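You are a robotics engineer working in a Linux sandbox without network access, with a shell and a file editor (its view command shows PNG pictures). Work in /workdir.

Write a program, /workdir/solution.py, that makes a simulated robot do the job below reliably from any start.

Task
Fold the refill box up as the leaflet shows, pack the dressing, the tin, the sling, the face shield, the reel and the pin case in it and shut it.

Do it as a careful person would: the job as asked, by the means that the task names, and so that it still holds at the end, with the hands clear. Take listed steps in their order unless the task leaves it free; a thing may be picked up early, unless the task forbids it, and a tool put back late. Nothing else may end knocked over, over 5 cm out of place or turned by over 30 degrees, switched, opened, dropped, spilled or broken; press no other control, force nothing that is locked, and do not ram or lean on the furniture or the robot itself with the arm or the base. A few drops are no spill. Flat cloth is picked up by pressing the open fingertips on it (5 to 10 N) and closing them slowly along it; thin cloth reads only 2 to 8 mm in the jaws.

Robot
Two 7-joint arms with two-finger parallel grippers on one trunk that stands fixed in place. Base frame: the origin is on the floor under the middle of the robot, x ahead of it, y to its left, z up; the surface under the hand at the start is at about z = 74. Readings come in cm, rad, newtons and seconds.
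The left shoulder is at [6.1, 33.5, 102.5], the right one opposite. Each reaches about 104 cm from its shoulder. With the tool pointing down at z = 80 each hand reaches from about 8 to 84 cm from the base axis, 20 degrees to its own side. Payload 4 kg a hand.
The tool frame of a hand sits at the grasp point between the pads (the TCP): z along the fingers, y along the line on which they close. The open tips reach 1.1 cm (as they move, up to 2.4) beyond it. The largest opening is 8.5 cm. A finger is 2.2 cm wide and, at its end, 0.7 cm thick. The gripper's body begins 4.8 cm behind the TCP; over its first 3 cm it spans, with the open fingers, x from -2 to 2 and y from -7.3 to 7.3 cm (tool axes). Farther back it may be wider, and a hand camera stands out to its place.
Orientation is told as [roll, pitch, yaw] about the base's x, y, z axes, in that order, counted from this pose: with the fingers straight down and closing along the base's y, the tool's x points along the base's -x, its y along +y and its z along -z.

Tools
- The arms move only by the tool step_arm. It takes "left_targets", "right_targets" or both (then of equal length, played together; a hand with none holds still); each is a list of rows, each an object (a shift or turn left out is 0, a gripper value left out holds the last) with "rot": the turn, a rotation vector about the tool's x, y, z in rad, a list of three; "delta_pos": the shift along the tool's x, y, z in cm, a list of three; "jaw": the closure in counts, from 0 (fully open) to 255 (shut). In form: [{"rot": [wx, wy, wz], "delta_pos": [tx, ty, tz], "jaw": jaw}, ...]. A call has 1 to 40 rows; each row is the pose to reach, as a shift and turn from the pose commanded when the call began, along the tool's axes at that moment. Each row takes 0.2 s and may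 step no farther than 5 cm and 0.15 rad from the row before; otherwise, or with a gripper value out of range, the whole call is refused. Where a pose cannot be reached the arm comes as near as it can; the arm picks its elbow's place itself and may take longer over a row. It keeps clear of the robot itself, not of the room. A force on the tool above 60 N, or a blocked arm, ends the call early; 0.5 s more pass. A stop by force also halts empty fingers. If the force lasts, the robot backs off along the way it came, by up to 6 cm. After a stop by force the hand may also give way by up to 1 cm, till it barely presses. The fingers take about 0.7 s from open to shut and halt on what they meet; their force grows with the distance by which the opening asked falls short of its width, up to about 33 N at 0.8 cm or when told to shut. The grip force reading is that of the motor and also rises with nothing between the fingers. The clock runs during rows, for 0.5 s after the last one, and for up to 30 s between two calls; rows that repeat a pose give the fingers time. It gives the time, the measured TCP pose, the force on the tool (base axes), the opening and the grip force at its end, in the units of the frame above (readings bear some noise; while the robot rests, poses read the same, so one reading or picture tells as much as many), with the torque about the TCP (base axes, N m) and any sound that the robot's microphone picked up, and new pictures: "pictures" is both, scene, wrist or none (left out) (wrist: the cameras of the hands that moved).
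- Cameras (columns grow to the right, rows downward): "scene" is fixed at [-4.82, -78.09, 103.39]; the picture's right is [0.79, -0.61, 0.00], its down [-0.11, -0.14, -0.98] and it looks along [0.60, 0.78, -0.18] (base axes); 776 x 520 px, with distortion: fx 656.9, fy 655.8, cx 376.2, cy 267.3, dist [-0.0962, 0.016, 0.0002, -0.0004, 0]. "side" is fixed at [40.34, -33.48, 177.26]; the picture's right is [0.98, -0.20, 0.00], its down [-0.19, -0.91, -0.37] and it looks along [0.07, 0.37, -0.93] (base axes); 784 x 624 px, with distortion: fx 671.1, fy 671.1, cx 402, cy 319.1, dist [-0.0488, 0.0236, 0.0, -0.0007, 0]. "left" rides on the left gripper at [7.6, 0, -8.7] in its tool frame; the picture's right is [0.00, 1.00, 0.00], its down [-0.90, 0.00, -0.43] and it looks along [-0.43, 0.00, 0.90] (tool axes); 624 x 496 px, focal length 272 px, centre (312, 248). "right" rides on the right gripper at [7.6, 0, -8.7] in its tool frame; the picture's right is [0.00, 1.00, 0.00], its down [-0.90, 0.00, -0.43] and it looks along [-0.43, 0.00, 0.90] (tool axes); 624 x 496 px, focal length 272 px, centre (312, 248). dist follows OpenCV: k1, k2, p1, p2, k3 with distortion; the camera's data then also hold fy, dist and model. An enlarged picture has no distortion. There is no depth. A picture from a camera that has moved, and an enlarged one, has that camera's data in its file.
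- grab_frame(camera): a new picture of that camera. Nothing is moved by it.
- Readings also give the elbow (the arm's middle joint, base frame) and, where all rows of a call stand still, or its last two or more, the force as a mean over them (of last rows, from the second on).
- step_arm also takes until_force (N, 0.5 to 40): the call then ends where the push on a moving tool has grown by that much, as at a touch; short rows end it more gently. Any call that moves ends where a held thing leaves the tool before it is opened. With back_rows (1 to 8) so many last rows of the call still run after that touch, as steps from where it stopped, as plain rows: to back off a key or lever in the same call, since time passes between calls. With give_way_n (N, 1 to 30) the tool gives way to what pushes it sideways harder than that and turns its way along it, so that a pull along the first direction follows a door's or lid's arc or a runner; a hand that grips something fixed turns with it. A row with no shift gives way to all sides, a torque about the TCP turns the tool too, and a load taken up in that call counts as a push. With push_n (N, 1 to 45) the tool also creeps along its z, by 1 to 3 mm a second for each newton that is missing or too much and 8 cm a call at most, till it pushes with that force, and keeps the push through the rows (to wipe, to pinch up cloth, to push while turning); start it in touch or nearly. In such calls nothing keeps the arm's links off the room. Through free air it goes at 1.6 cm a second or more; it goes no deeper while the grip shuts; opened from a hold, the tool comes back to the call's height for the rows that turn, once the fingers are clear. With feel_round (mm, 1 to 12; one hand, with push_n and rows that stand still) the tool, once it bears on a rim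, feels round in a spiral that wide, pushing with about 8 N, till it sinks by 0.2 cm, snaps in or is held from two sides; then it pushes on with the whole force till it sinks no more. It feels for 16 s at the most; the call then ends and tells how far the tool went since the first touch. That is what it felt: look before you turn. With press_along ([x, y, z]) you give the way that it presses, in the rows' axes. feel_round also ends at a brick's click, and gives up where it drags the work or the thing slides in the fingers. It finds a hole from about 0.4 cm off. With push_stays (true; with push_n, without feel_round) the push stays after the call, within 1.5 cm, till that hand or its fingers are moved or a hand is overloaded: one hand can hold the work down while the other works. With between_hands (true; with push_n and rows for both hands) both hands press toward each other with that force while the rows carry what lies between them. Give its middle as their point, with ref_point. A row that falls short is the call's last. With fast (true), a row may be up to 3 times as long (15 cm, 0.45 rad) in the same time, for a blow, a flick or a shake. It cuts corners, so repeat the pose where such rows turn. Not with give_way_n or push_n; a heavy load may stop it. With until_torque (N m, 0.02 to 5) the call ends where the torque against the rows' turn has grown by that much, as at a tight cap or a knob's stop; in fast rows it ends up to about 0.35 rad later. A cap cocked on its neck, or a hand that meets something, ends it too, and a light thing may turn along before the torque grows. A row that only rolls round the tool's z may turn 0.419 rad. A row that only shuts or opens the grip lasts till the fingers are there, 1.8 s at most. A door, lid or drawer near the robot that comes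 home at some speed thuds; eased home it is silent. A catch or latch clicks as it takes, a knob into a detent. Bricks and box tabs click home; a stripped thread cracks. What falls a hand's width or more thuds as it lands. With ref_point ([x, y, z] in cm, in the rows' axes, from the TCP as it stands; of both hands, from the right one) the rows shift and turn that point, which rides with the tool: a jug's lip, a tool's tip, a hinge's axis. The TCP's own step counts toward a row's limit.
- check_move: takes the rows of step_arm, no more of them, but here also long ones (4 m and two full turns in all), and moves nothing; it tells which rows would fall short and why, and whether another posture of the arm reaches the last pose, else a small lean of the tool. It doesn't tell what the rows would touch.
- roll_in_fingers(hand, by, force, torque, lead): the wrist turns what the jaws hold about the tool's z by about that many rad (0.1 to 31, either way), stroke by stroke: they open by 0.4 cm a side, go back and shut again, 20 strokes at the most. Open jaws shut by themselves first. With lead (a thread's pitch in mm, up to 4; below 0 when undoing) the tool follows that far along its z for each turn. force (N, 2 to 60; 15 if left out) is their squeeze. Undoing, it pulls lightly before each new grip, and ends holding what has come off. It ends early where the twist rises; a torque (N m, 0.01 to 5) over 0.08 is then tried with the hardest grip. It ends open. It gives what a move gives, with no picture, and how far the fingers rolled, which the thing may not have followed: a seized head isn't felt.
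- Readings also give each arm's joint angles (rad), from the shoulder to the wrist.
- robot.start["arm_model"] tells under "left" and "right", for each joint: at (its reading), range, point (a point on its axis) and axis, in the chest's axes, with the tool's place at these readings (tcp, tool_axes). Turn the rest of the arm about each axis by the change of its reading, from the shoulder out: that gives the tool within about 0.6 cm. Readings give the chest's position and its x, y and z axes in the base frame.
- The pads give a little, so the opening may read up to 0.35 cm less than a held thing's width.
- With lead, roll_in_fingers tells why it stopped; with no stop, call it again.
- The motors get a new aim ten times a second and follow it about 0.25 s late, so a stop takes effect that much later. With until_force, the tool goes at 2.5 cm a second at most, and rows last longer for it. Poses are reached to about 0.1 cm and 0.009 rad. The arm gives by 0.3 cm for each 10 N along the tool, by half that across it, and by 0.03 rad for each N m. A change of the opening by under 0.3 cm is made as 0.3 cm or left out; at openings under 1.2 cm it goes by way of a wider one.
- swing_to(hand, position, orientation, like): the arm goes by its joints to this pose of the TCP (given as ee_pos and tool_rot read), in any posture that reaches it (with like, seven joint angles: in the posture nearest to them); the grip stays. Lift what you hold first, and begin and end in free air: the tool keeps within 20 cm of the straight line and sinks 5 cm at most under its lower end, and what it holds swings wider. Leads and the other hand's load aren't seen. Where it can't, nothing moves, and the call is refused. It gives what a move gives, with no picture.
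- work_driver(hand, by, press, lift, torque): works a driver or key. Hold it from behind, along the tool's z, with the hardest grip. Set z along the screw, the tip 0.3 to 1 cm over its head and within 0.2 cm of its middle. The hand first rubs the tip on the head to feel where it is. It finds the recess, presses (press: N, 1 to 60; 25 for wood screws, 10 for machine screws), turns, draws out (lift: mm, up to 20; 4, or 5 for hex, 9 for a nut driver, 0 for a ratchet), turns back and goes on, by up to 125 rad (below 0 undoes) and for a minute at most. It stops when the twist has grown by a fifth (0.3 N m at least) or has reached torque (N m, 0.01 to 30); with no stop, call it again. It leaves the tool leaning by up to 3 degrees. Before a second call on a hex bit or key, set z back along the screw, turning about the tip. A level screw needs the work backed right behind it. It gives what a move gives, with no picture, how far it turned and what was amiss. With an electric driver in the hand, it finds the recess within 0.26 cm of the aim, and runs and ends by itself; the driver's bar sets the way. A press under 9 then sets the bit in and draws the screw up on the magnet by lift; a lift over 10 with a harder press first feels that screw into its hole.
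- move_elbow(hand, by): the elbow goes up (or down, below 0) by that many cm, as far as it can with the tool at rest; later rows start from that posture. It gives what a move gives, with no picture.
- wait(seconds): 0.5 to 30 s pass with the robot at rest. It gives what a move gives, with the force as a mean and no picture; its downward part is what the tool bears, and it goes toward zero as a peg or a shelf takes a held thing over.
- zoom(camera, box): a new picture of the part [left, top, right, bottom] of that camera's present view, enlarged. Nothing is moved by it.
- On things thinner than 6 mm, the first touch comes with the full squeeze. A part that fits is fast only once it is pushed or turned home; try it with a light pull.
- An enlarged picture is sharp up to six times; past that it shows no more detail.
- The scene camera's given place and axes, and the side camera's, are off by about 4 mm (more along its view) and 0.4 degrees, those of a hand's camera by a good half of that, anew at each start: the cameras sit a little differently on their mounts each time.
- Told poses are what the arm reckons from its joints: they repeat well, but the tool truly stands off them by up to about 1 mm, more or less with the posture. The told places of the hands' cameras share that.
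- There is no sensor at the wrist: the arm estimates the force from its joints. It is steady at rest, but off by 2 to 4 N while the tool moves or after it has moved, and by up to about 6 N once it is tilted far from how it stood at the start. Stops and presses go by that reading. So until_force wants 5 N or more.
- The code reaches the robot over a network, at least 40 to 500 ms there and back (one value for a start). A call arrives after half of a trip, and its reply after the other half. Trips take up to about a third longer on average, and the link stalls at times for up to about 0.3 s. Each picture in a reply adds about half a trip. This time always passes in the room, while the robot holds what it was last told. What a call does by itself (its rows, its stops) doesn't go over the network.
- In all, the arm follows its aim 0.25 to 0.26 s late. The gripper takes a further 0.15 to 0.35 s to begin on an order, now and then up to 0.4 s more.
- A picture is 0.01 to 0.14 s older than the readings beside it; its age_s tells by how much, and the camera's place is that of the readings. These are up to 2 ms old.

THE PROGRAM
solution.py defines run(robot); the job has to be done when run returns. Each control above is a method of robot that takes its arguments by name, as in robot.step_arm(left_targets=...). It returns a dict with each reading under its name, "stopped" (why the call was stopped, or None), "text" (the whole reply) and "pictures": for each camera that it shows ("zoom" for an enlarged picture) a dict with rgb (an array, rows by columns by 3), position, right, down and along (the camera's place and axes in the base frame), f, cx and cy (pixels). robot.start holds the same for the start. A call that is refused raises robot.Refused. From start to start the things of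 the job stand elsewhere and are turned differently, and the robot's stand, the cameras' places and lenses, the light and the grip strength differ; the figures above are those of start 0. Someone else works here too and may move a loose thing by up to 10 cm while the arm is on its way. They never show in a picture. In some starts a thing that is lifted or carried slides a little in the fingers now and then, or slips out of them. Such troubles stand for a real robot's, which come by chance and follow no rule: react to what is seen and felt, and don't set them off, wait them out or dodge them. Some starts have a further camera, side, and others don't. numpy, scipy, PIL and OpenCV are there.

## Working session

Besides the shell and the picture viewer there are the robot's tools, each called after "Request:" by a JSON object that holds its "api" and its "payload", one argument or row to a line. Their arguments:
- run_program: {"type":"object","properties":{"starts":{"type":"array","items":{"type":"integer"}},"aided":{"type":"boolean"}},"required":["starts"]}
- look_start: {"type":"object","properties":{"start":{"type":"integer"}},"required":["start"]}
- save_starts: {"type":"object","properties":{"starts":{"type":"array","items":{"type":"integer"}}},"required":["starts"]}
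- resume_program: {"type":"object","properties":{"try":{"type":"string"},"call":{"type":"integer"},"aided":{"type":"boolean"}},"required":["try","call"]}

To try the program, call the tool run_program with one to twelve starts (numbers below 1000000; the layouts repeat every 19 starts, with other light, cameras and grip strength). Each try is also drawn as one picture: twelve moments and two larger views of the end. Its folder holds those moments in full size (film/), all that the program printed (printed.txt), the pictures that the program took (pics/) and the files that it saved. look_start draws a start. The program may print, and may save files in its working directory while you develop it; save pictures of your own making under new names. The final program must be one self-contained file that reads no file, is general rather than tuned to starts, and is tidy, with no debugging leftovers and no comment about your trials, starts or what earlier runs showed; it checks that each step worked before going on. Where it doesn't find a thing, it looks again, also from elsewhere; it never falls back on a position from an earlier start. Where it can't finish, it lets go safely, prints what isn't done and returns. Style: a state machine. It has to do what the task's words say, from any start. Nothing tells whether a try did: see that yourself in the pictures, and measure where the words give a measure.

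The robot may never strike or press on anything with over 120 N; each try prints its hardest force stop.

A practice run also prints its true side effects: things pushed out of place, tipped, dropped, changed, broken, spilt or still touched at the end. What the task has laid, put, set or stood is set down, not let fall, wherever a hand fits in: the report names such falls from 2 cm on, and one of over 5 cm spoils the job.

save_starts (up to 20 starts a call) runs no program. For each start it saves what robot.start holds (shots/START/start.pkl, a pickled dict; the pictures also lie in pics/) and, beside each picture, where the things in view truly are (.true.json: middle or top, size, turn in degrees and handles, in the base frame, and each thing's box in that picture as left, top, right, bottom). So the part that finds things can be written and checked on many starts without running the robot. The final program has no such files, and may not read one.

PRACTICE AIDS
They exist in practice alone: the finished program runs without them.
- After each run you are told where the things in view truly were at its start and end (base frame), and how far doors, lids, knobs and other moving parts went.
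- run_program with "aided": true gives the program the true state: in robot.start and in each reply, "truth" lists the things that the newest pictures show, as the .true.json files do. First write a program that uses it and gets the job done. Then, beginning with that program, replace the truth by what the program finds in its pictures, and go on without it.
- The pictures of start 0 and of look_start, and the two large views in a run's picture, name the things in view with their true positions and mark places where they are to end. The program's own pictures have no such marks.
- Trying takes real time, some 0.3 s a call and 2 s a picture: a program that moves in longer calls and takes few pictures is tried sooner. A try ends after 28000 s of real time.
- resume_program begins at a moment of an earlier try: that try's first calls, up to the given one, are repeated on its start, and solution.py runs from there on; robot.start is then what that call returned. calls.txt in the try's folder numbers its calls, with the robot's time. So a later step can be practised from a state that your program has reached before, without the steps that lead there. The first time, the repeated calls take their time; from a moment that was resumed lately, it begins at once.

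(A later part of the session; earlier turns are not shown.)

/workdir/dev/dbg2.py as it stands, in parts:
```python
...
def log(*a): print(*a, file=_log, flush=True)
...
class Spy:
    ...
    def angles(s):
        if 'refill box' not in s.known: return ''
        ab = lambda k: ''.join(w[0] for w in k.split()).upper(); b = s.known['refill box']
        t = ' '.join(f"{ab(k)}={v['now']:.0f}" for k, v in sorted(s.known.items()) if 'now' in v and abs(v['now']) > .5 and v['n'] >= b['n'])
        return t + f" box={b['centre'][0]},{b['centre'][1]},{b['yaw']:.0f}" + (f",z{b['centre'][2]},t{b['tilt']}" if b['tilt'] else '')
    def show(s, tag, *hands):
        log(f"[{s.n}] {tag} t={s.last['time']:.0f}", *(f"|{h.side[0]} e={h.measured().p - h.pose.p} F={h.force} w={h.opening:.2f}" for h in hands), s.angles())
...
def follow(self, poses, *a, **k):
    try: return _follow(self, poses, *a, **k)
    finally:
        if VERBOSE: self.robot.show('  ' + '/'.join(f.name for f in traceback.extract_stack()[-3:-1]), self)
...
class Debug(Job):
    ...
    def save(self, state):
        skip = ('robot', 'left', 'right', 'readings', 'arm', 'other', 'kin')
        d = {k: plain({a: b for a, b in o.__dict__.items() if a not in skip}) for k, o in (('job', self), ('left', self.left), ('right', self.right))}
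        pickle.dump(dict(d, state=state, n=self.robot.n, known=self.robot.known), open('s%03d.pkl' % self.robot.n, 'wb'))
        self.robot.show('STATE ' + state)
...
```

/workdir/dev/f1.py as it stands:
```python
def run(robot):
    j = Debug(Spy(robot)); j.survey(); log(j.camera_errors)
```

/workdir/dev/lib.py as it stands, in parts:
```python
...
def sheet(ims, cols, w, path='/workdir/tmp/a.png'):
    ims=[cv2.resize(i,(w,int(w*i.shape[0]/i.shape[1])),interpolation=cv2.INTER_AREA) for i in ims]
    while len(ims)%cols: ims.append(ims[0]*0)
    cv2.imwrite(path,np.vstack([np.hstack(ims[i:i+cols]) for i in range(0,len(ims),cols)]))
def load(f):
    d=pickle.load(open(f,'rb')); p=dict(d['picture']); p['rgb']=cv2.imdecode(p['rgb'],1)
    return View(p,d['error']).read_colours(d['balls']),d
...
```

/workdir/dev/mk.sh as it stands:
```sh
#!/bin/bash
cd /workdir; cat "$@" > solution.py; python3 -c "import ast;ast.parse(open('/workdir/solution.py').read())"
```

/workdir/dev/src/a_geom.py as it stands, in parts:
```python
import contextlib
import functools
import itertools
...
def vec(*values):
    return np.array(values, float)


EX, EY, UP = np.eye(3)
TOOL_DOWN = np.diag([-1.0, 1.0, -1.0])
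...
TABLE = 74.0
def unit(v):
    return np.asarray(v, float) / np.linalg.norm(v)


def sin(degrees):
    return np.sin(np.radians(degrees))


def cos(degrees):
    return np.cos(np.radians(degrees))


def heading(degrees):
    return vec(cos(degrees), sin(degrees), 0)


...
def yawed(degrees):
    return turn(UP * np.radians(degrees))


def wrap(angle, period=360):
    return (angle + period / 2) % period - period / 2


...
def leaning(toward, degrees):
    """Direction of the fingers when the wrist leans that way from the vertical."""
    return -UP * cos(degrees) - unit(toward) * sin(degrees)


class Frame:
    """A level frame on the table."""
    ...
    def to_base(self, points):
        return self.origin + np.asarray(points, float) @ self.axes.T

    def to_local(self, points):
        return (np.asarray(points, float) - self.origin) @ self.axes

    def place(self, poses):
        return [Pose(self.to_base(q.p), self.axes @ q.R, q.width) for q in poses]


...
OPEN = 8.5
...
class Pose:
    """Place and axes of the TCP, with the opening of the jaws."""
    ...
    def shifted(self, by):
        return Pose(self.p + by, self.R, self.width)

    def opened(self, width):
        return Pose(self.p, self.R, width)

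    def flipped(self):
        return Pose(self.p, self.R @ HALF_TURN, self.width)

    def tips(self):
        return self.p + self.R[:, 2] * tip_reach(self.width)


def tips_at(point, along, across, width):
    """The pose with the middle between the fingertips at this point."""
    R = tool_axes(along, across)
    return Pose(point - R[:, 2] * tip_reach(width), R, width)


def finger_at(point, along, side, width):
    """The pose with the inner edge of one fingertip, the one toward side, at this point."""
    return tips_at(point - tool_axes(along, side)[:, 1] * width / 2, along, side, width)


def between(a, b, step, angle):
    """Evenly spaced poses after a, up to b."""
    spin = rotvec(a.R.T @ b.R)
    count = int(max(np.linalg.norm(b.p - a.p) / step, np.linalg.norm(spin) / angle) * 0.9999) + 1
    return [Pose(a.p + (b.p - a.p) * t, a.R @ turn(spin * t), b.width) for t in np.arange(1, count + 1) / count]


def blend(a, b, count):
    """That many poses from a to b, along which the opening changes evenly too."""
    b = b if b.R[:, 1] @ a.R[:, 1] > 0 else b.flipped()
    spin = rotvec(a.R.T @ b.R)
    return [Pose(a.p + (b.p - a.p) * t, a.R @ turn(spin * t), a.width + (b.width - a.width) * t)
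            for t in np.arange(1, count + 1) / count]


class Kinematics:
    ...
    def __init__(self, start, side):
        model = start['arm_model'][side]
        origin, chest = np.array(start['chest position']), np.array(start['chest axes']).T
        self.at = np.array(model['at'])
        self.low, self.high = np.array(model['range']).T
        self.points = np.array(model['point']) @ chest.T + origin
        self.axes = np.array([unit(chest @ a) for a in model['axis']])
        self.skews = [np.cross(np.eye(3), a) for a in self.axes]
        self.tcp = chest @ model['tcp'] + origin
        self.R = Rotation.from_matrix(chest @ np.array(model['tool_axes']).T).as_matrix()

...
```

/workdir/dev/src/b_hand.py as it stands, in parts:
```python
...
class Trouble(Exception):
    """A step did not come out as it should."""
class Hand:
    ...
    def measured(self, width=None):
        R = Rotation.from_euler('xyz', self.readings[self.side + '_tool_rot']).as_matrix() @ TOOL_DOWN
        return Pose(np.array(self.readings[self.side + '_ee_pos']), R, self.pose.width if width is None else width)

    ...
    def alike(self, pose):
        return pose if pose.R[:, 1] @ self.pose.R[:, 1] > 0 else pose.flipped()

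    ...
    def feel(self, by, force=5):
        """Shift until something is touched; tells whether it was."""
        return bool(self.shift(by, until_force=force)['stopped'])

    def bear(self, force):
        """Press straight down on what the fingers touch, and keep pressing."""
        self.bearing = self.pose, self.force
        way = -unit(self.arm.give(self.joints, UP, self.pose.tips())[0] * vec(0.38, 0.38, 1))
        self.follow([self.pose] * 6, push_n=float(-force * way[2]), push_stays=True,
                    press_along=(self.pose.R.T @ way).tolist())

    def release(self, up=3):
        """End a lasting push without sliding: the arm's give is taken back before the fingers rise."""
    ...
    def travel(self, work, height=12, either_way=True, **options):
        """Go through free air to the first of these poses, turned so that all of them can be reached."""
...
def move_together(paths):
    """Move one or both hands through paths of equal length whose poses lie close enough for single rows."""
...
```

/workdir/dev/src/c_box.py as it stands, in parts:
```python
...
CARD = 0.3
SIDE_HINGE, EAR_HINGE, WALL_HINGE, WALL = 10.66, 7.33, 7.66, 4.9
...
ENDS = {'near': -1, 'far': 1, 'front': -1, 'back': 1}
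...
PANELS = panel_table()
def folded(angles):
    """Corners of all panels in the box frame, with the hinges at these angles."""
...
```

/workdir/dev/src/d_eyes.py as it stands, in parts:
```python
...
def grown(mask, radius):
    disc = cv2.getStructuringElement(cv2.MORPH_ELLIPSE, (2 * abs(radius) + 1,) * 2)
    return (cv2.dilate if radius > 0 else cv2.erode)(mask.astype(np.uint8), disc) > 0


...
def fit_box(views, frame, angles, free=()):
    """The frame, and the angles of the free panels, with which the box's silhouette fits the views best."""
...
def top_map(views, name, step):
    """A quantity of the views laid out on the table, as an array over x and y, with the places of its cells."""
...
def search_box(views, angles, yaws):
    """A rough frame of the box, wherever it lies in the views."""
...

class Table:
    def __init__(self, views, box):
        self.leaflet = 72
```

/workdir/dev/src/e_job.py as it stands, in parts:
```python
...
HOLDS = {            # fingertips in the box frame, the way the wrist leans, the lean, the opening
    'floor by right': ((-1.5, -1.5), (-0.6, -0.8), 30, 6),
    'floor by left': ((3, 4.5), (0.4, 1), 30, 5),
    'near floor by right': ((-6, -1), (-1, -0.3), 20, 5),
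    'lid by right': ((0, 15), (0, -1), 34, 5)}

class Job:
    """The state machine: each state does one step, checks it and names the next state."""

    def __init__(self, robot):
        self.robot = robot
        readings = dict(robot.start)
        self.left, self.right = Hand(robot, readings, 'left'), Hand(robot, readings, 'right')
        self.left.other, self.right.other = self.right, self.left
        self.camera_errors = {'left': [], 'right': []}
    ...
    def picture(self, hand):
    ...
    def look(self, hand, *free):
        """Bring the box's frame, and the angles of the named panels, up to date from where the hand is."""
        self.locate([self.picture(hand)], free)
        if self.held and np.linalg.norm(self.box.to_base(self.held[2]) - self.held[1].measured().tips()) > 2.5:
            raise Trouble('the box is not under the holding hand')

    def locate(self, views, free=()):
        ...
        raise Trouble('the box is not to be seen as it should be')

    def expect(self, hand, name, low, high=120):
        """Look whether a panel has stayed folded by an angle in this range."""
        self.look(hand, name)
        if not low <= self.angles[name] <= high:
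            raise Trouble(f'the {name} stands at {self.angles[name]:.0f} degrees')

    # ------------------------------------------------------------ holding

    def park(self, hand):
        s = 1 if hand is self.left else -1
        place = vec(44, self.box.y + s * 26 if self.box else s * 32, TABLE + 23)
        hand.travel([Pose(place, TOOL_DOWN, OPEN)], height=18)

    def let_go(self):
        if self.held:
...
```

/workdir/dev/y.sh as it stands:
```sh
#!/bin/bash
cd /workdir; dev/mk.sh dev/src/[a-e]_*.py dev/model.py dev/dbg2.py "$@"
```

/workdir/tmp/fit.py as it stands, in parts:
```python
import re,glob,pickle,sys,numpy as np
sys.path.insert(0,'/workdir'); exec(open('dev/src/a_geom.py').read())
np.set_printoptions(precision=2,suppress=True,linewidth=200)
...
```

View /workdir/tmp/a.png

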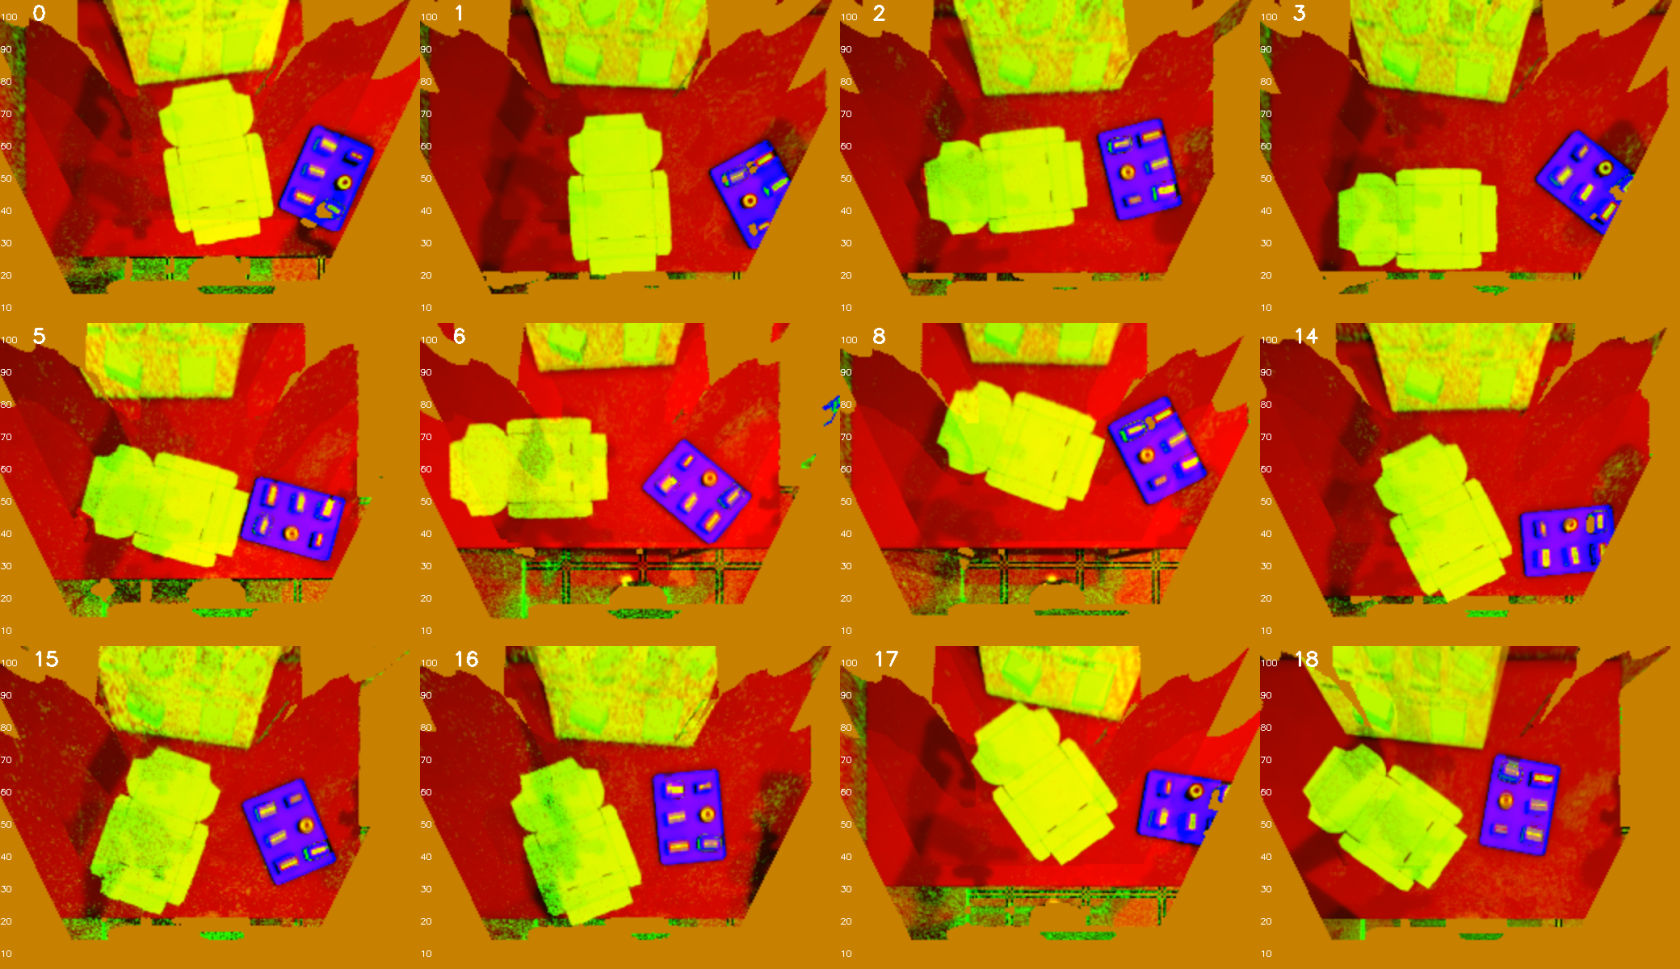

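```bash
cd /workdir; python3 - <<'EOF'
s=open('dev/src/d_eyes.py').read()
s=s[:s.index('class Table:')]+'''class Table:
    """The room on the table: its near edge, the leaflet's foot, and how far each place is from leaflet and tray."""
    STEP = 0.5

    def __init__(self, views, solids):
        card, points = top_map(views, 'card', self.STEP)
        self.corner, x, y = points[0, 0, :2], points[..., 0], points[..., 1]
        box = np.zeros(card.shape, np.uint8)
        for corners in solids:
            cells = (corners[:, :2] - self.corner)[:, ::-1] / self.STEP
            cv2.fillConvexPoly(box, cv2.convexHull(np.round(cells).astype(np.int32)), 1)
        box = grown(box, 3)
        bare = ((card < -0.4) | box)[:, (y[0] > -10) & (y[0] < 45)].mean(1)
        self.edge = x[:, 0][(bare < 0.7) & (x[:, 0] < 45)].max(initial=15)
        leaflet = grown(grown((card > 0) & ~box & (x > self.edge + 40) & (y > -30) & (y < 55), -6), 6)
        self.leaflet = x[leaflet].min(initial=self.edge + 60)
        tray = grown(grown((top_map(views, 'coloured', self.STEP)[0] > 0.4) & (x > self.edge) & (y > -45), -4), 4)
        self.tray = y[tray].max(initial=-15)
        self.distances = ndimage.distance_transform_edt(~(leaflet | tray)) * self.STEP

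    def distance(self, points):
        cells = np.moveaxis((points[..., :2] - self.corner) / self.STEP, -1, 0)
        return ndimage.map_coordinates(self.distances, cells, order=1, mode='nearest')
'''
open('dev/src/d_eyes.py','w').write(s)
EOF
cat > tmp/t2.py <<'EOF'
exec(open('dev/lib.py').read())
ims=[]
for k in (0,1,2,3,5,6,8,14,15,16,17,18):
    L=[load(f) for f in sorted(glob.glob(f'runs/042_start{k}/v*.pkl'))]; vs=[l[0] for l in L]
    A=dict.fromkeys(PANELS,0)
    b=fit_box(vs,search_box(vs,A,range(-180,180,5)),A)[0]
    T=Table(vs,[b.to_base(c) for c in folded(A)])
    print(k,vec(b.x,b.y,b.yaw),T.edge,T.leaflet,T.leaflet-T.edge,T.tray, T.distance(b.to_base(np.vstack(folded(A)))).min())
    pickle.dump((T.__dict__,(b.x,b.y,b.yaw)),open(f'tmp/table{k}.pkl','wb'))
    a=np.clip(T.distances*20,0,255).astype('u1')[::-1,::-1]; ims.append(np.dstack([a]*3))
sheet(ims,4,260)
EOF
python3 tmp/t2.py
```

```text
0 [ 48.28  12.13 -79.88] 25.0 79.0 54.0 -7.0 1.7627293381758307
1 [ 38.15  17.85 -86.38] 20.0 77.5 57.5 -13.0 8.424502777942962
2 [49.03 21.95  6.38] 20.0 75.5 55.5 -2.0 8.198848681742888
3 [36.95 24.48  0.38] 20.0 73.5 53.5 -6.5 13.11577658813642
5 [ 46.9  22.5 -15.5] 25.0 81.5 56.5 3.0 0.8940008023903445
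6 [60.   39.78  1.5 ] 30.0 90.0 60.0 10.0 11.898974599000834
8 [ 65.23  17.83 -20.19] 31.0 91.0 60.0 -7.0 5.055777650442763
14 [ 38.7   20.68 -63.5 ] 20.0 77.5 57.5 -1.0 3.8257075432598784
15 [  41.7    33.35 -110.25] 20.5 74.0 53.5 2.0 3.985123063181132
16 [ 38.4   29.55 -69.  ] 20.5 74.5 54.0 7.5 5.916160633335158
17 [ 57.25  13.25 -54.44] 30.0 82.0 52.0 -13.0 1.539158101277534
18 [ 48.25  36.2  -35.75] 20.0 73.5 53.5 11.5 4.147724622336067
```

View /workdir/tmp/a.png

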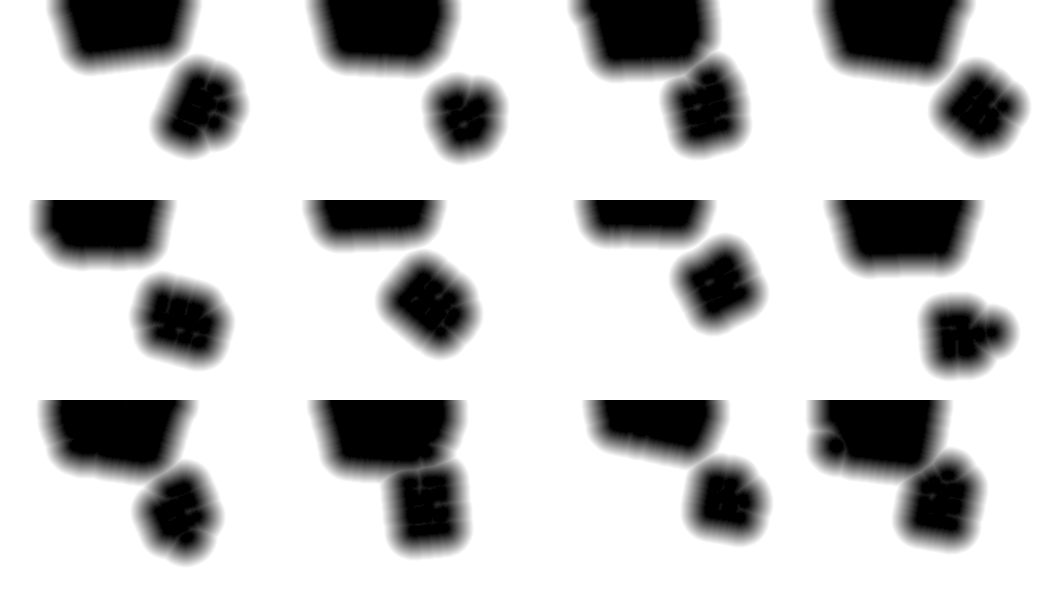

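```bash
cd /workdir; python3 - <<'EOF'
s=open('dev/src/d_eyes.py').read()
old=s[s.index("        bare = ((card"):s.index("        leaflet = grown(")]
new='''        band = (y[0] > -10) & (y[0] < 45)
        bare = ((card < -0.4) | box)[:, band].mean(1)
        rise = np.median(np.abs(np.gradient(top_map(views, 'light', self.STEP)[0][:, band], axis=0)), axis=1)
        self.edge = x[:, 0][((bare < 0.7) | (rise > 0.06)) & (x[:, 0] < 45)].max(initial=15)
'''
open('dev/src/d_eyes.py','w').write(s.replace(old,new))
EOF
python3 tmp/t2.py
```

```text
0 [ 48.28  12.13 -79.88] 26.0 79.0 53.0 -7.0 1.7627293381758307
1 [ 38.15  17.85 -86.38] 20.0 77.5 57.5 -13.0 8.424502777942962
2 [49.03 21.95  6.38] 20.0 75.5 55.5 -2.0 8.198848681742888
3 [36.95 24.48  0.38] 21.0 73.5 52.5 -6.5 13.11577658813642
5 [ 46.9  22.5 -15.5] 26.0 81.5 55.5 3.0 0.8940008023903445
6 [60.   39.78  1.5 ] 37.0 90.5 53.5 10.0 11.898974599000834
8 [ 65.23  17.83 -20.19] 37.5 92.0 54.5 -7.0 5.055777650442763
14 [ 38.7   20.68 -63.5 ] 20.5 77.5 57.0 -1.0 3.8257075432598784
15 [  41.7    33.35 -110.25] 21.0 74.0 53.0 2.0 3.985123063181132
16 [ 38.4   29.55 -69.  ] 20.5 74.5 54.0 7.5 5.916160633335158
17 [ 57.25  13.25 -54.44] 31.0 82.0 51.0 -13.0 1.539158101277534
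18 [ 48.25  36.2  -35.75] 20.5 73.5 53.0 11.5 4.147724622336067
```

```bash
cd /workdir; python3 - <<'EOF'
s=open('dev/src/a_geom.py').read()
s=s.replace("import contextlib\n","import collections\nimport contextlib\n")
s=s.replace('''def between(a, b, step, angle):''','''def edge_at(point, toward, lean, width):
    """The pose, leaning that way, with the lower edges of both fingertips at this point."""
    toward = unit(toward)
    return tips_at(point - 1.1 * (toward * cos(lean) - UP * sin(lean)), leaning(toward, lean), np.cross(UP, toward), width)


def between(a, b, step, angle):''')
s=s.replace('''    def place(self, poses):''','''    def distance(self, other):
        """How far a point of a thing the size of the box may lie apart in the two frames."""
        return np.linalg.norm(self.origin - other.origin) + 0.3 * abs(wrap(self.yaw - other.yaw))

    def place(self, poses):''')
s=s.replace('''        self.tcp = chest''','''        self.shoulder = self.points[1]
        self.tcp = chest''')
open('dev/src/a_geom.py','w').write(s)

s=open('dev/src/d_eyes.py').read()
s+='''
    def spot(self, outline, least_x, least_y):
        """The free place for this outline, with the lid to the left, that lies nearest to the right arm."""
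        frames = [Frame(x, y, 0) for x in np.arange(least_x, self.leaflet - 20.5) for y in np.arange(least_y, 40)]
        return min(frames, key=lambda f: f.y + 0.9 * f.x + 20 * max(0, 2 - self.distance(f.to_base(outline)).min()))

    def route(self, outline, start, goal):
        """Frames a short step apart that lead the outline from start to goal, past leaflet and tray."""
        middle = (outline.min(0) + outline.max(0)) / 2
        a, b = (vec(*f.to_base(middle)[:2], wrap(f.yaw)) for f in (start, goal))

        def frames(via):
            legs = [np.linspace(p, q, int(np.linalg.norm((q - p) * vec(1, 1, 0.3)) / 1.5) + 2)[1:] for p, q in ((a, via), (via, b))]
            return [Frame(*(place[:2] - (yawed(place[2]) @ middle)[:2]), place[2]) for place in np.vstack(legs)]

        def cost(route):
            room = self.distance(np.array([f.to_base(outline) for f in route])).min(1)
            overhang = self.edge + 12 - np.array([f.x for f in route])
            return len(route) + 6 * np.maximum(3 - room, 0) @ np.maximum(3 - room, 0) + np.maximum(overhang, 0).sum()

        vias = [vec((a[0] + b[0]) / 2 + dx, (a[1] + b[1]) / 2 + dy, a[2] + (b[2] - a[2]) * share)
                for dx in range(-12, 13, 3) for dy in range(-3, 13, 3) for share in (0.1, 0.5, 0.9)]
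        return [start] + min(map(frames, vias), key=cost)
'''
open('dev/src/d_eyes.py','w').write(s)
s=open('dev/src/c_box.py').read()
s+='''

def footprint(angles):
    """Points along the edges of all panels."""
    return np.vstack([np.linspace(c[:len(c) // 2], np.roll(c[:len(c) // 2], 1, 0), 5).reshape(-1, 3) for c in folded(angles)])
'''
open('dev/src/c_box.py','w').write(s)
EOF
cat > tmp/t3.py <<'EOF'
exec(open('dev/lib.py').read())
ims=[]
for k in (0,1,2,3,5,6,8,14,15,16,17,18):
    d,b=pickle.load(open(f'tmp/table{k}.pkl','rb')); T=object.__new__(Table); T.__dict__=d; b=Frame(*b)
    A=dict.fromkeys(PANELS,0); o=footprint(A); t=time.time()
    g=T.spot(np.vstack([o,[(0,-19.5,0)]]),max(47,T.edge+18.5),16)
    r=T.route(o,b,g)
    room=T.distance(np.array([f.to_base(o) for f in r])).min(1)
    print(k,(g.x,g.y),len(r),room.min(),min(f.x for f in r)-T.edge,'%.2f'%(time.time()-t))
    a=np.clip(T.distances*200,0,200).astype('u1'); a=cv2.resize(np.dstack([a]*3),None,fx=2,fy=2)
    for i,f in list(enumerate(r))[::3]+[(len(r),r[-1])]:
        P=(f.to_base(o)[:,:2]-T.corner)[:,::-1]*4
        cv2.polylines(a,[cv2.convexHull(P.astype(np.int32))],True,(255*i//len(r),0,255-255*i//len(r)),1)
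    cv2.line(a,(0,int((T.edge-5)*4)),(999,int((T.edge-5)*4)),(0,120,0),2)
    ims.append(a[::-1,::-1])
sheet(ims,4,360)
EOF
python3 tmp/t3.py
```

```text
0 (np.float64(47.0), np.int64(16)) 23 1.7627293381758307 15.681886534072646 0.16
1 (np.float64(47.0), np.int64(16)) 19 6.164020131586124 18.15 0.16
2 (np.float64(47.0), np.int64(18)) 5 2.493106953037993 27.0 0.10
3 (np.float64(47.0), np.int64(16)) 11 4.879199606308207 15.950000000000017 0.11
5 (np.float64(47.0), np.int64(25)) 8 0.7502355609874911 20.256909620479284 0.10
6 (np.float64(56.5), np.int64(31)) 9 3.310239364366984 18.3175398248839 0.11
8 (np.float64(56.0), np.int64(16)) 10 4.957563985923384 18.5 0.12
14 (np.float64(47.0), np.int64(20)) 16 2.774579224816181 18.20000000000001 0.14
15 (np.float64(47.0), np.int64(23)) 25 3.310239364366984 20.226361841072197 0.18
16 (np.float64(47.0), np.int64(28)) 16 2.6520101127293363 17.900000000000013 0.14
17 (np.float64(49.5), np.int64(16)) 17 1.539158101277534 18.5 0.14
18 (np.float64(47.0), np.int64(33)) 10 3.7625080942637297 26.5 0.11
```

View /workdir/tmp/a.png

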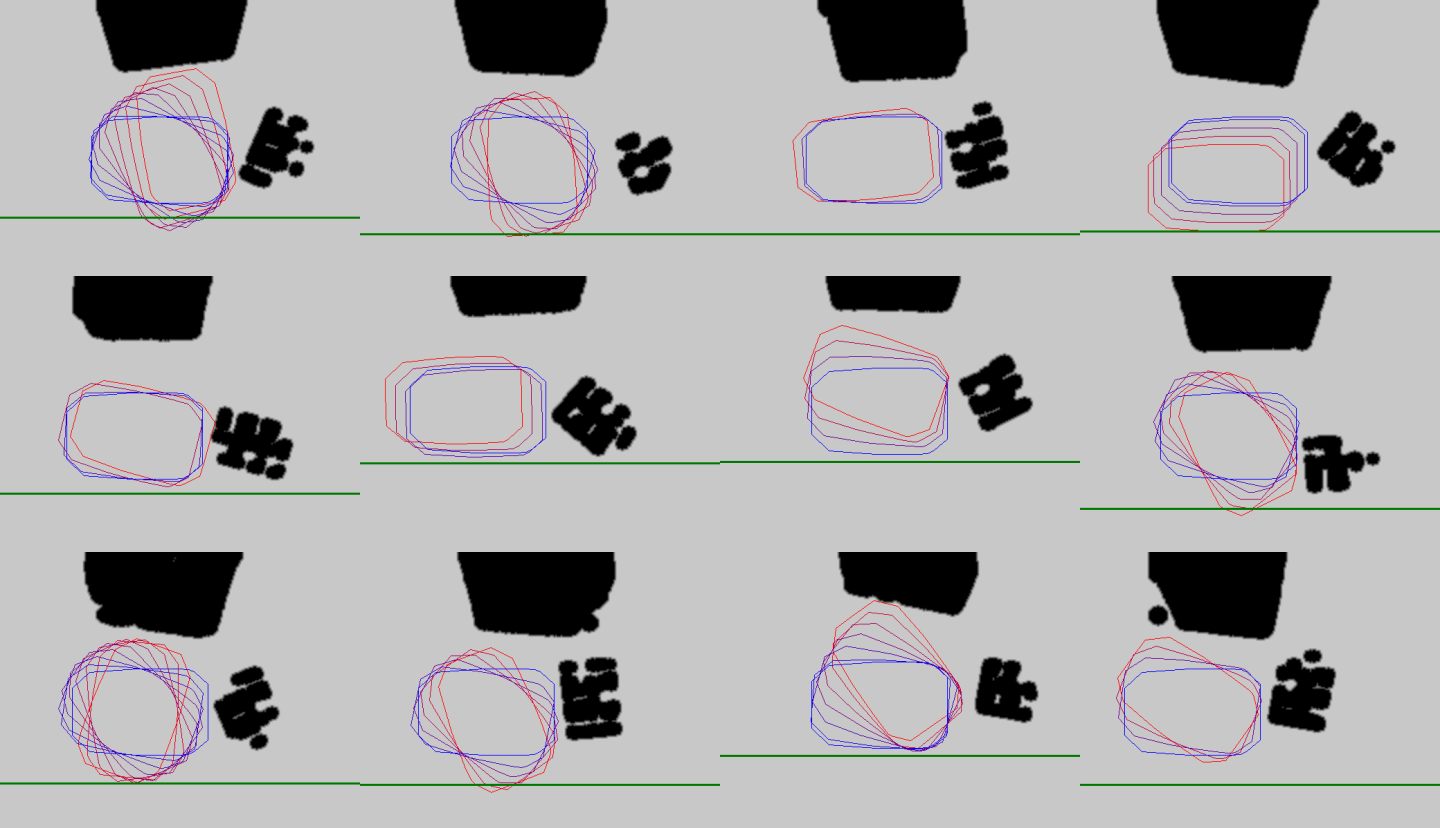

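```bash
cd /workdir; python3 - <<'EOF'
s=open('dev/src/d_eyes.py').read()
old=s[s.index("        leaflet = grown("):s.index("        self.distances =")]
new='''        leaflet = grown(grown((card > 0) & ~box & (x > self.edge + 40) & (y > -30) & (y < 60), -4), 4)
        self.leaflet = x[leaflet].min(initial=self.edge + 60)
        coloured = (top_map(views, 'coloured', self.STEP)[0] > 0.4) & (x > self.edge) & (y > -45)
        tray = grown(grown(grown(coloured, 3), -5), 2)
        self.tray = y[tray].max(initial=-15)
'''
open('dev/src/d_eyes.py','w').write(s.replace(old,new))

s=open('dev/src/e_job.py').read()
s=s[:s.index("    # ------------------------------------------------------------ holding")]+'''    # ------------------------------------------------------------ holding and sliding

    def park(self, hand):
        s = 1 if hand is self.left else -1
        place = vec(44, min(self.box.y + s * 26, 52) if self.box else s * 32, TABLE + 23)
        hand.travel([Pose(place, TOOL_DOWN, OPEN)], height=18)

    def let_go(self):
        if self.held:
            self.held[1].release()
            self.held = None

    def hold(self, name):
        """Have one hand press the box down on the table, unless it does so already."""
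        if self.held and self.held[0] == name:
            return
        hand = self.left if name.endswith('left') else self.right
        self.let_go()
        self.park(hand.other)
        point, toward, lean, width, force = HOLDS[name]

        def above(height, width):
            pose, = self.box.place([edge_at(vec(*point) + height * UP, vec(*toward, 0), lean, width)])
            return pose if pose.R[2, 0] > 0 else pose.flipped()

        hand.travel([above(max(4, 11 - point[2]), OPEN), above(0, width)], either_way=False)
        self.look(hand)
        hand.follow([above(1.2, width)])
        self.touch(hand, point[2])
        self.held = name, hand, vec(*point)
        hand.bear(force)

    def touch(self, hand, height):
        """Lower the hand until its lowest fingertip meets the box, which should be at this height."""
        touched = hand.feel(-3 * UP, 6)
        pose = hand.measured()
        lowest = pose.tips()[2] - 1.1 * abs(pose.R[2, 0]) - pose.width / 2 * abs(pose.R[2, 1])
        if not touched or abs(lowest - TABLE - height) > 0.7:
            raise Trouble(f'the {hand.side} hand does not find the box under it')

    def slide(self, goal, points):
        """Press fingertips on these points of the box, by hand, and slide it over the table to the goal."""
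        def tracks():
            route = self.table.route(footprint(self.angles), self.box, goal)
            return {hand: np.array([f.to_base(vec(*point, CARD)) for f in route]) for hand, point in points.items()}

        self.let_go()
        poses = {}
        for hand, track in tracks().items():
            toward = (hand.arm.shoulder - track) * vec(1, 1, 0)
            lean = np.clip(2 * (np.linalg.norm(toward, axis=1).max() - 64), 6, 40)
            pose = edge_at(track[0], toward.mean(0), lean, 0)
            hand.travel([pose.shifted(11 * UP).opened(OPEN)] + [pose.shifted(p - track[0]) for p in track[::3]])
            poses[hand] = hand.alike(pose).shifted(-track[0])
        self.locate([self.picture(hand) for hand in points])
        paths = tracks()
        for hand, track in paths.items():
            hand.follow([poses[hand].shifted(track[0] + 1.2 * UP)])
        for hand in paths:
            self.touch(hand, CARD)
        move_together({hand: [hand.pose.shifted(p - track[0] - 0.55 * UP) for p in track[[0, *range(len(track)), -1]]]
                       for hand, track in paths.items()})
        move_together({hand: [hand.pose.shifted(z * UP).opened(OPEN * (z > 2)) for z in (1, 4, 7, 10, 12, 12)] for hand in paths})
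        self.box = goal
        self.locate([self.picture(hand) for hand in points])

    # ------------------------------------------------------------ folding one panel

    def finger(self, hinge, out, x, z, width=OPEN):
        """The pose with the outer fingertip's inner edge x out from a hinge and z above the table."""
        return self.box.place([finger_at(hinge + out * x + UP * z, leaning(out, 4), out, width)])[0]

    def lift(self, hand, hinge, out, length, preload, angle, then=(), clear=0.8):
        """Lift a flat panel by its edge: a fingertip on the table presses the edge toward the hinge and rises.

        Returns the finger's pose as a function of its place, corrected by what the touches told."""
        at = functools.partial(self.finger, hinge, out)
        hand.travel([at(length + clear, 12), at(length + clear, 1.2), *(at(*place) for place in then)])
        self.look(hand)
        hand.follow([at(length + clear, 7), at(length + clear, 1.2), at(length + 0.8, 1.2)])
        above, outward = hand.pose.p, self.box.axes @ out
        if not hand.feel(-2.2 * UP):
            raise Trouble('no table is felt beside the panel')
        floor = 1.22 + (hand.pose.p - above)[2]
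        if abs(floor) > 0.6:
            raise Trouble('something lies in the way beside the panel')
        for more in (0, 3, 5):
            x = length - 0.085 * (preload + more)
            for _ in range(3):
                hand.follow([at(x, floor)] * 2)
                missing = preload + more - hand.force @ outward
                if missing < 1.5:
                    break
                x -= min(0.7, 0.12 * missing)
            edge = 0.8 + (hand.measured().p - above) @ outward
            if missing > 5 or abs(edge) > 1:
                return lambda x, z, width=OPEN: at(x, z + floor, width)     # the edge stands off the table already
            hand.follow([at(x - length + length * cos(a), floor + length * sin(a) - a / 200)
                         for a in np.linspace(0, angle, int(angle / 11) + 2)[1:]])
            if angle > 60 or hand.force @ outward > 0.3 * preload:
                return lambda x, z, width=OPEN: at(x + edge, z + floor, width)
            hand.follow([at(length + 1, length), at(length + 1, floor + 0.1)])
        raise Trouble('the fingertip slips off the edge of the panel')

    def raise_panel(self, hand, hinge, out, length, preload, angle, then, width=OPEN, first=40):
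        """Lift a panel, get behind it, push it up to an angle and go on through the places that follow."""
        at = self.lift(hand, hinge, out, length, preload, first, then[-1:])
        back = [at(length * cos(first) + 1, length * sin(first)), at(length + 0.5, 1.2), at(length + 0.4, 0.1)]
        up = [at(length * cos(a) - 0.7, max(0.1, length * sin(a) - 1), np.interp(a, [40, 85], [OPEN, width]))
              for a in np.arange(15, angle + 1, 11)]
        hand.follow(back)
        hand.follow(up + [at(*place) for place in then])
        return at

    def crease(self, hand, name, hinge, out, length, preload, dwell):
        """Fold a panel right over, so that it springs back to stand about upright."""
        def arc(a, radius=min(length - 0.9, 4)):
            return radius * cos(a), radius * sin(a) + 0.25, 5

        over = [arc(a) for a in np.linspace(112, 176, 6)] + [arc(176)] * dwell
        at = self.raise_panel(hand, hinge, out, length, preload, 92, over, width=5)
        hand.follow([at(*arc(a)) for a in (140, 105, 70)] + [at(*arc(70, 7)), at(4, 14)])
        self.angles[name] = 90
        self.expect(hand, name, 68)

    def raise_side(self, hand, end, y):
        """Push a side upright; the finger stays against it."""
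        out = ENDS[end] * EX
        return self.raise_panel(hand, out * SIDE_HINGE + y * EY, out, 5, 13, 70, [(0.4, 4)] + [(-0.3, 4)] * 3)

    # ------------------------------------------------------------ the states

    def survey(self):
        """Find the box, and the room that the table leaves for it."""
        self.park(self.right)
        views = []
        for x, y, z in ((56, 20, 104), (34, 20, 108), (42, 36, 108), (46, 4, 108)):
            self.left.travel([Pose(vec(x, y, z), TOOL_DOWN, OPEN)], height=24, either_way=False)
            views.append(self.picture(self.left))
            with contextlib.suppress(Trouble):
                if len(views) > 1:
                    self.locate(views)
                    break
        else:
            raise Trouble('the box is not found')
        self.table = Table(views, [self.box.to_base(corners) for corners in folded(self.angles)])
        for hand in (self.left, self.right):
            hand.walls[1:] = [(vec(1, 0, -0.35), self.table.leaflet - 0.35 * TABLE)]
        return 'place'

    def place(self):
        """Slide the blank to where the hands can get at all its panels."""
        outline = np.vstack([footprint(self.angles), vec(0, -19.5, 0)])
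        goal = self.table.spot(outline, max(47, self.table.edge + 19), 16)
        for _ in range(4):
            if self.box.distance(goal) < 1.5:
                return 'crease_ears'
            across = np.clip(-wrap(self.box.yaw) / 12, 0, 6)
            self.slide(goal, {self.left: (-across, 21), self.right: (across, -4)})
        raise Trouble('the blank does not follow the hands')

    def crease_ears(self):
        for side, end in (('far', 'front'), ('far', 'back'), ('near', 'back'), ('near', 'front')):
            name = f'{side} {end} ear'
            if self.angles[name] < 68:
                hand = self.right if name == 'near front ear' else self.left
                self.hold(f'floor by {hand.other.side}')
                hinge = vec(ENDS[side] * (13.8 if end == 'back' else 12.9), ENDS[end] * EAR_HINGE, 0)
                self.crease(hand, name, hinge, ENDS[end] * EY, 5.78, 8, 0)
        return 'crease_inner_wall'

    def crease_inner_wall(self):
        """Bend the inner wall over at the wall's top, so that it will roll into the box."""
        self.hold('floor by left')
        over = [(-0.7, 4.2, 4), (-1.7, 4.3, 4), (-3.2, 3.5, 4)]
        at = self.raise_panel(self.right, vec(0, -12.9, 0), -EY, 5.05, 12, 81, over, width=4, first=50)
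        self.right.follow([at(-1.4, 4.3, 4), at(1.6, 4.5, 4), at(2.1, 8), at(2, 13)])
        self.angles.update({'wall top': 50, 'inner wall': 20})
        self.look(self.right, 'wall top', 'inner wall')
        return 'raise_front_wall'

    def raise_front_wall(self):
        """Leave the front wall standing aslant, so that a finger can get under it."""
        self.hold('floor by left')
        at = self.lift(self.right, vec(-2.5, -WALL_HINGE, 0), -EY, 5.2, 12, 68, clear=2.4)
        self.right.follow([at(6.5, 4), at(7, 9), at(5, 14)])
        self.angles['front wall'] = 35
        self.look(self.right, 'front wall')
        return 'raise_near_side'

    def raise_near_side(self):
        self.hold('floor by left')
        at = self.raise_side(self.right, 'near', -1)
        self.right.follow([at(4.6, 3.6), at(4.6, 9), at(4, 14)])
        self.angles['near side'] = 46
        self.expect(self.right, 'near side', 30)
        return 'erect'

    def erect(self):
        """Stand the sides and the front wall up, and roll the inner wall over their ears until its tabs click."""
        left, right = self.left, self.right
        self.hold('near floor by right')
        self.raise_side(left, 'far', 2.5)
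        astride, = self.box.place([finger_at(vec(11.3, 2.5, 3.6), vec(0.27, -0.25, -1), EX, 8)])
        left.follow([astride], step=0.7, angle=0.06)
        self.touch(left, CARD)
        left.bear(25)
        self.let_go()
        self.held = 'astride', left, self.box.to_local(left.measured().tips())
        self.angles['far side'] = 85

        def corner(x, y, z, way, lean, width):
            out = heading(-way)
            return self.box.place([finger_at(vec(x, y, z) - 1.1 * np.cross(UP, out), leaning(out, lean), out, width)])[0]

        under = [corner(x, -13.3, z, 60, 9, OPEN) for x, z in ((-11, 1), (-10, 1), (-8.6, 1.8), (-7.2, 2.1), (-6.2, 2.1), (-6.2, 1.2))]
        up = [corner(-6.2, -7.36 - 5.3 * cos(a), 5 * sin(a) - 1.4, 60, np.interp(a, [30, 90], [9, 0]), OPEN) for a in np.linspace(32, 90, 7)]
        square = [corner(-6.2, -7.5, 3.7, 60, 25, OPEN), corner(-5, -7.5, 3.7, 90, 38, OPEN)]
        roll = [corner(-5, -7.5, z, 90, lean, width)
                for z, lean, width in ((3.7, 40, 4.8), (3.2, 25, 4.2), (2.5, 15, 3.6), (1.4, 4, 3), (0.7, 0, 2.6), (0.7, 0, 0))]
        right.travel(under + up + square + roll)
        right.follow(under[1:], step=1)
        right.follow(up, step=1)
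        right.follow(square, angle=0.1)
        right.heard = ''
        for pose in roll:
            right.follow(blend(right.pose, pose, 5) + [pose], carrying=True)
        right.follow([corner(-5, -8.6, 1.7, 90, 0, 3)] * 3)
        right.follow([right.pose.shifted(8 * UP), right.pose.shifted(14 * UP).opened(OPEN)])
        if 'click' not in right.heard:
            raise Trouble('the tabs have not clicked')
        self.let_go()
        left.follow([left.pose.shifted(vec(1, 0, 10)).opened(OPEN)])
        self.angles.update(ERECT)
        self.look(right, 'front wall', 'near side', 'far side')
        return None
'''
old=s[s.index("ROLL_X"):s.index("class Job")]
s=s.replace(old,'''HOLDS = {            # the point of the box that is pressed, the way the wrist leans, the lean, the opening, the force
    'floor by right': ((-2, -2.3, CARD), (-0.6, -0.8), 30, 6, 34),
    'floor by left': ((3.4, 5.4, CARD), (0.4, 1), 30, 5, 34),
    'near floor by right': ((-7, -1.3, CARD), (-1, -0.3), 20, 5, 34),
    'lid by right': ((0, 14.1, CARD), (0, -1), 34, 5, 34),
    'front wall by right': ((0, -7.3, 5.3), (0, -1), 50, 4, 15)}
ERECT = {'front wall': 90, 'wall top': 85, 'inner wall': 95, 'near side': 89, 'far side': 89}


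''')
s=s.replace("self.held[1].measured().tips()) > 2.5","self.held[1].measured().tips()) > 3")
open('dev/src/e_job.py','w').write(s)

s=open('dev/dbg2.py').read()
s+='''
def drive(robot, blob=None, stop=(), state=None, prepare=None):
    j = Debug(Spy(robot)); first = j.load(blob) if blob else 'survey'; state = state or first
    if prepare: prepare(j)
    try:
        while state:
            j.save(state)
            if state in stop: break
            state = j.step(state) if hasattr(j, 'step') else getattr(j, state)()
        else: j.save('end')
    except Exception:
        log(traceback.format_exc(limit=-3)); j.robot.show('EXC', j.left, j.right)
    return j
'''
open('dev/dbg2.py','w').write(s)
EOF
cat > dev/r.sh <<'EOF'
#!/bin/bash
# r.sh <snapshot pkl or -> <stop state or -> [extra py file]
cd /workdir
{ if [ "$1" = - ]; then echo "BLOB=None"; else echo "BLOB='$(base64 -w0 $1)'"; fi
  echo "STOP=('$2',)"; echo "def run(robot): drive(robot, BLOB, STOP)"; } > tmp/run.py
dev/y.sh tmp/run.py $3
EOF
chmod +x dev/r.sh; python3 tmp/t2.py; python3 tmp/t3.py; dev/r.sh - crease_ears
```

```text
0 [ 48.28  12.13 -79.88] 26.0 79.0 53.0 -7.0 1.7627293381758307
1 [ 38.15  17.85 -86.38] 20.0 77.5 57.5 -10.5 8.424502777942962
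2 [49.03 21.95  6.38] 20.0 75.5 55.5 -0.5 5.6386212417085835
3 [36.95 24.48  0.38] 21.0 73.5 52.5 -6.0 12.55986262303785
5 [ 46.9  22.5 -15.5] 26.0 81.5 55.5 4.5 0.8940008023903445
6 [60.   39.78  1.5 ] 37.0 90.5 53.5 10.5 11.417961709421984
8 [ 65.23  17.83 -20.19] 37.5 92.0 54.5 -4.0 2.383936517535798
14 [ 38.7   20.68 -63.5 ] 20.5 77.5 57.0 -1.0 3.8257075432598784
15 [  41.7    33.35 -110.25] 21.0 74.0 53.0 4.5 3.8753565745472724
16 [ 38.4   29.55 -69.  ] 20.5 73.5 53.0 7.5 5.916160633335158
17 [ 57.25  13.25 -54.44] 31.0 82.0 51.0 -12.5 1.539158101277534
18 [ 48.25  36.2  -35.75] 20.5 73.5 53.0 11.5 4.147724622336067
0 (np.float64(47.0), np.int64(16)) 23 1.7627293381758307 15.681886534072646 0.17
1 (np.float64(47.0), np.int64(16)) 19 5.718922580798865 18.15 0.16
2 (np.float64(47.0), np.int64(19)) 5 2.450000000000003 27.0 0.10
3 (np.float64(47.0), np.int64(16)) 11 4.225590340686087 15.950000000000017 0.10
5 (np.float64(47.0), np.int64(25)) 8 0.7502355609874911 20.256909620479284 0.11
6 (np.float64(56.5), np.int64(31)) 9 3.164248619319403 18.3175398248839 0.11
8 (np.float64(56.0), np.int64(16)) 11 2.383936517535798 18.5 0.12
14 (np.float64(47.0), np.int64(19)) 17 2.2313279319945627 18.20000000000001 0.14
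15 (np.float64(48.0), np.int64(24)) 27 2.0039847023559134 20.32680690687011 0.18
16 (np.float64(47.0), np.int64(28)) 16 2.6520101127293363 17.900000000000013 0.14
17 (np.float64(49.5), np.int64(16)) 17 1.539158101277534 18.5 0.14
18 (np.float64(47.0), np.int64(33)) 10 3.7625080942637297 26.5 0.11
```

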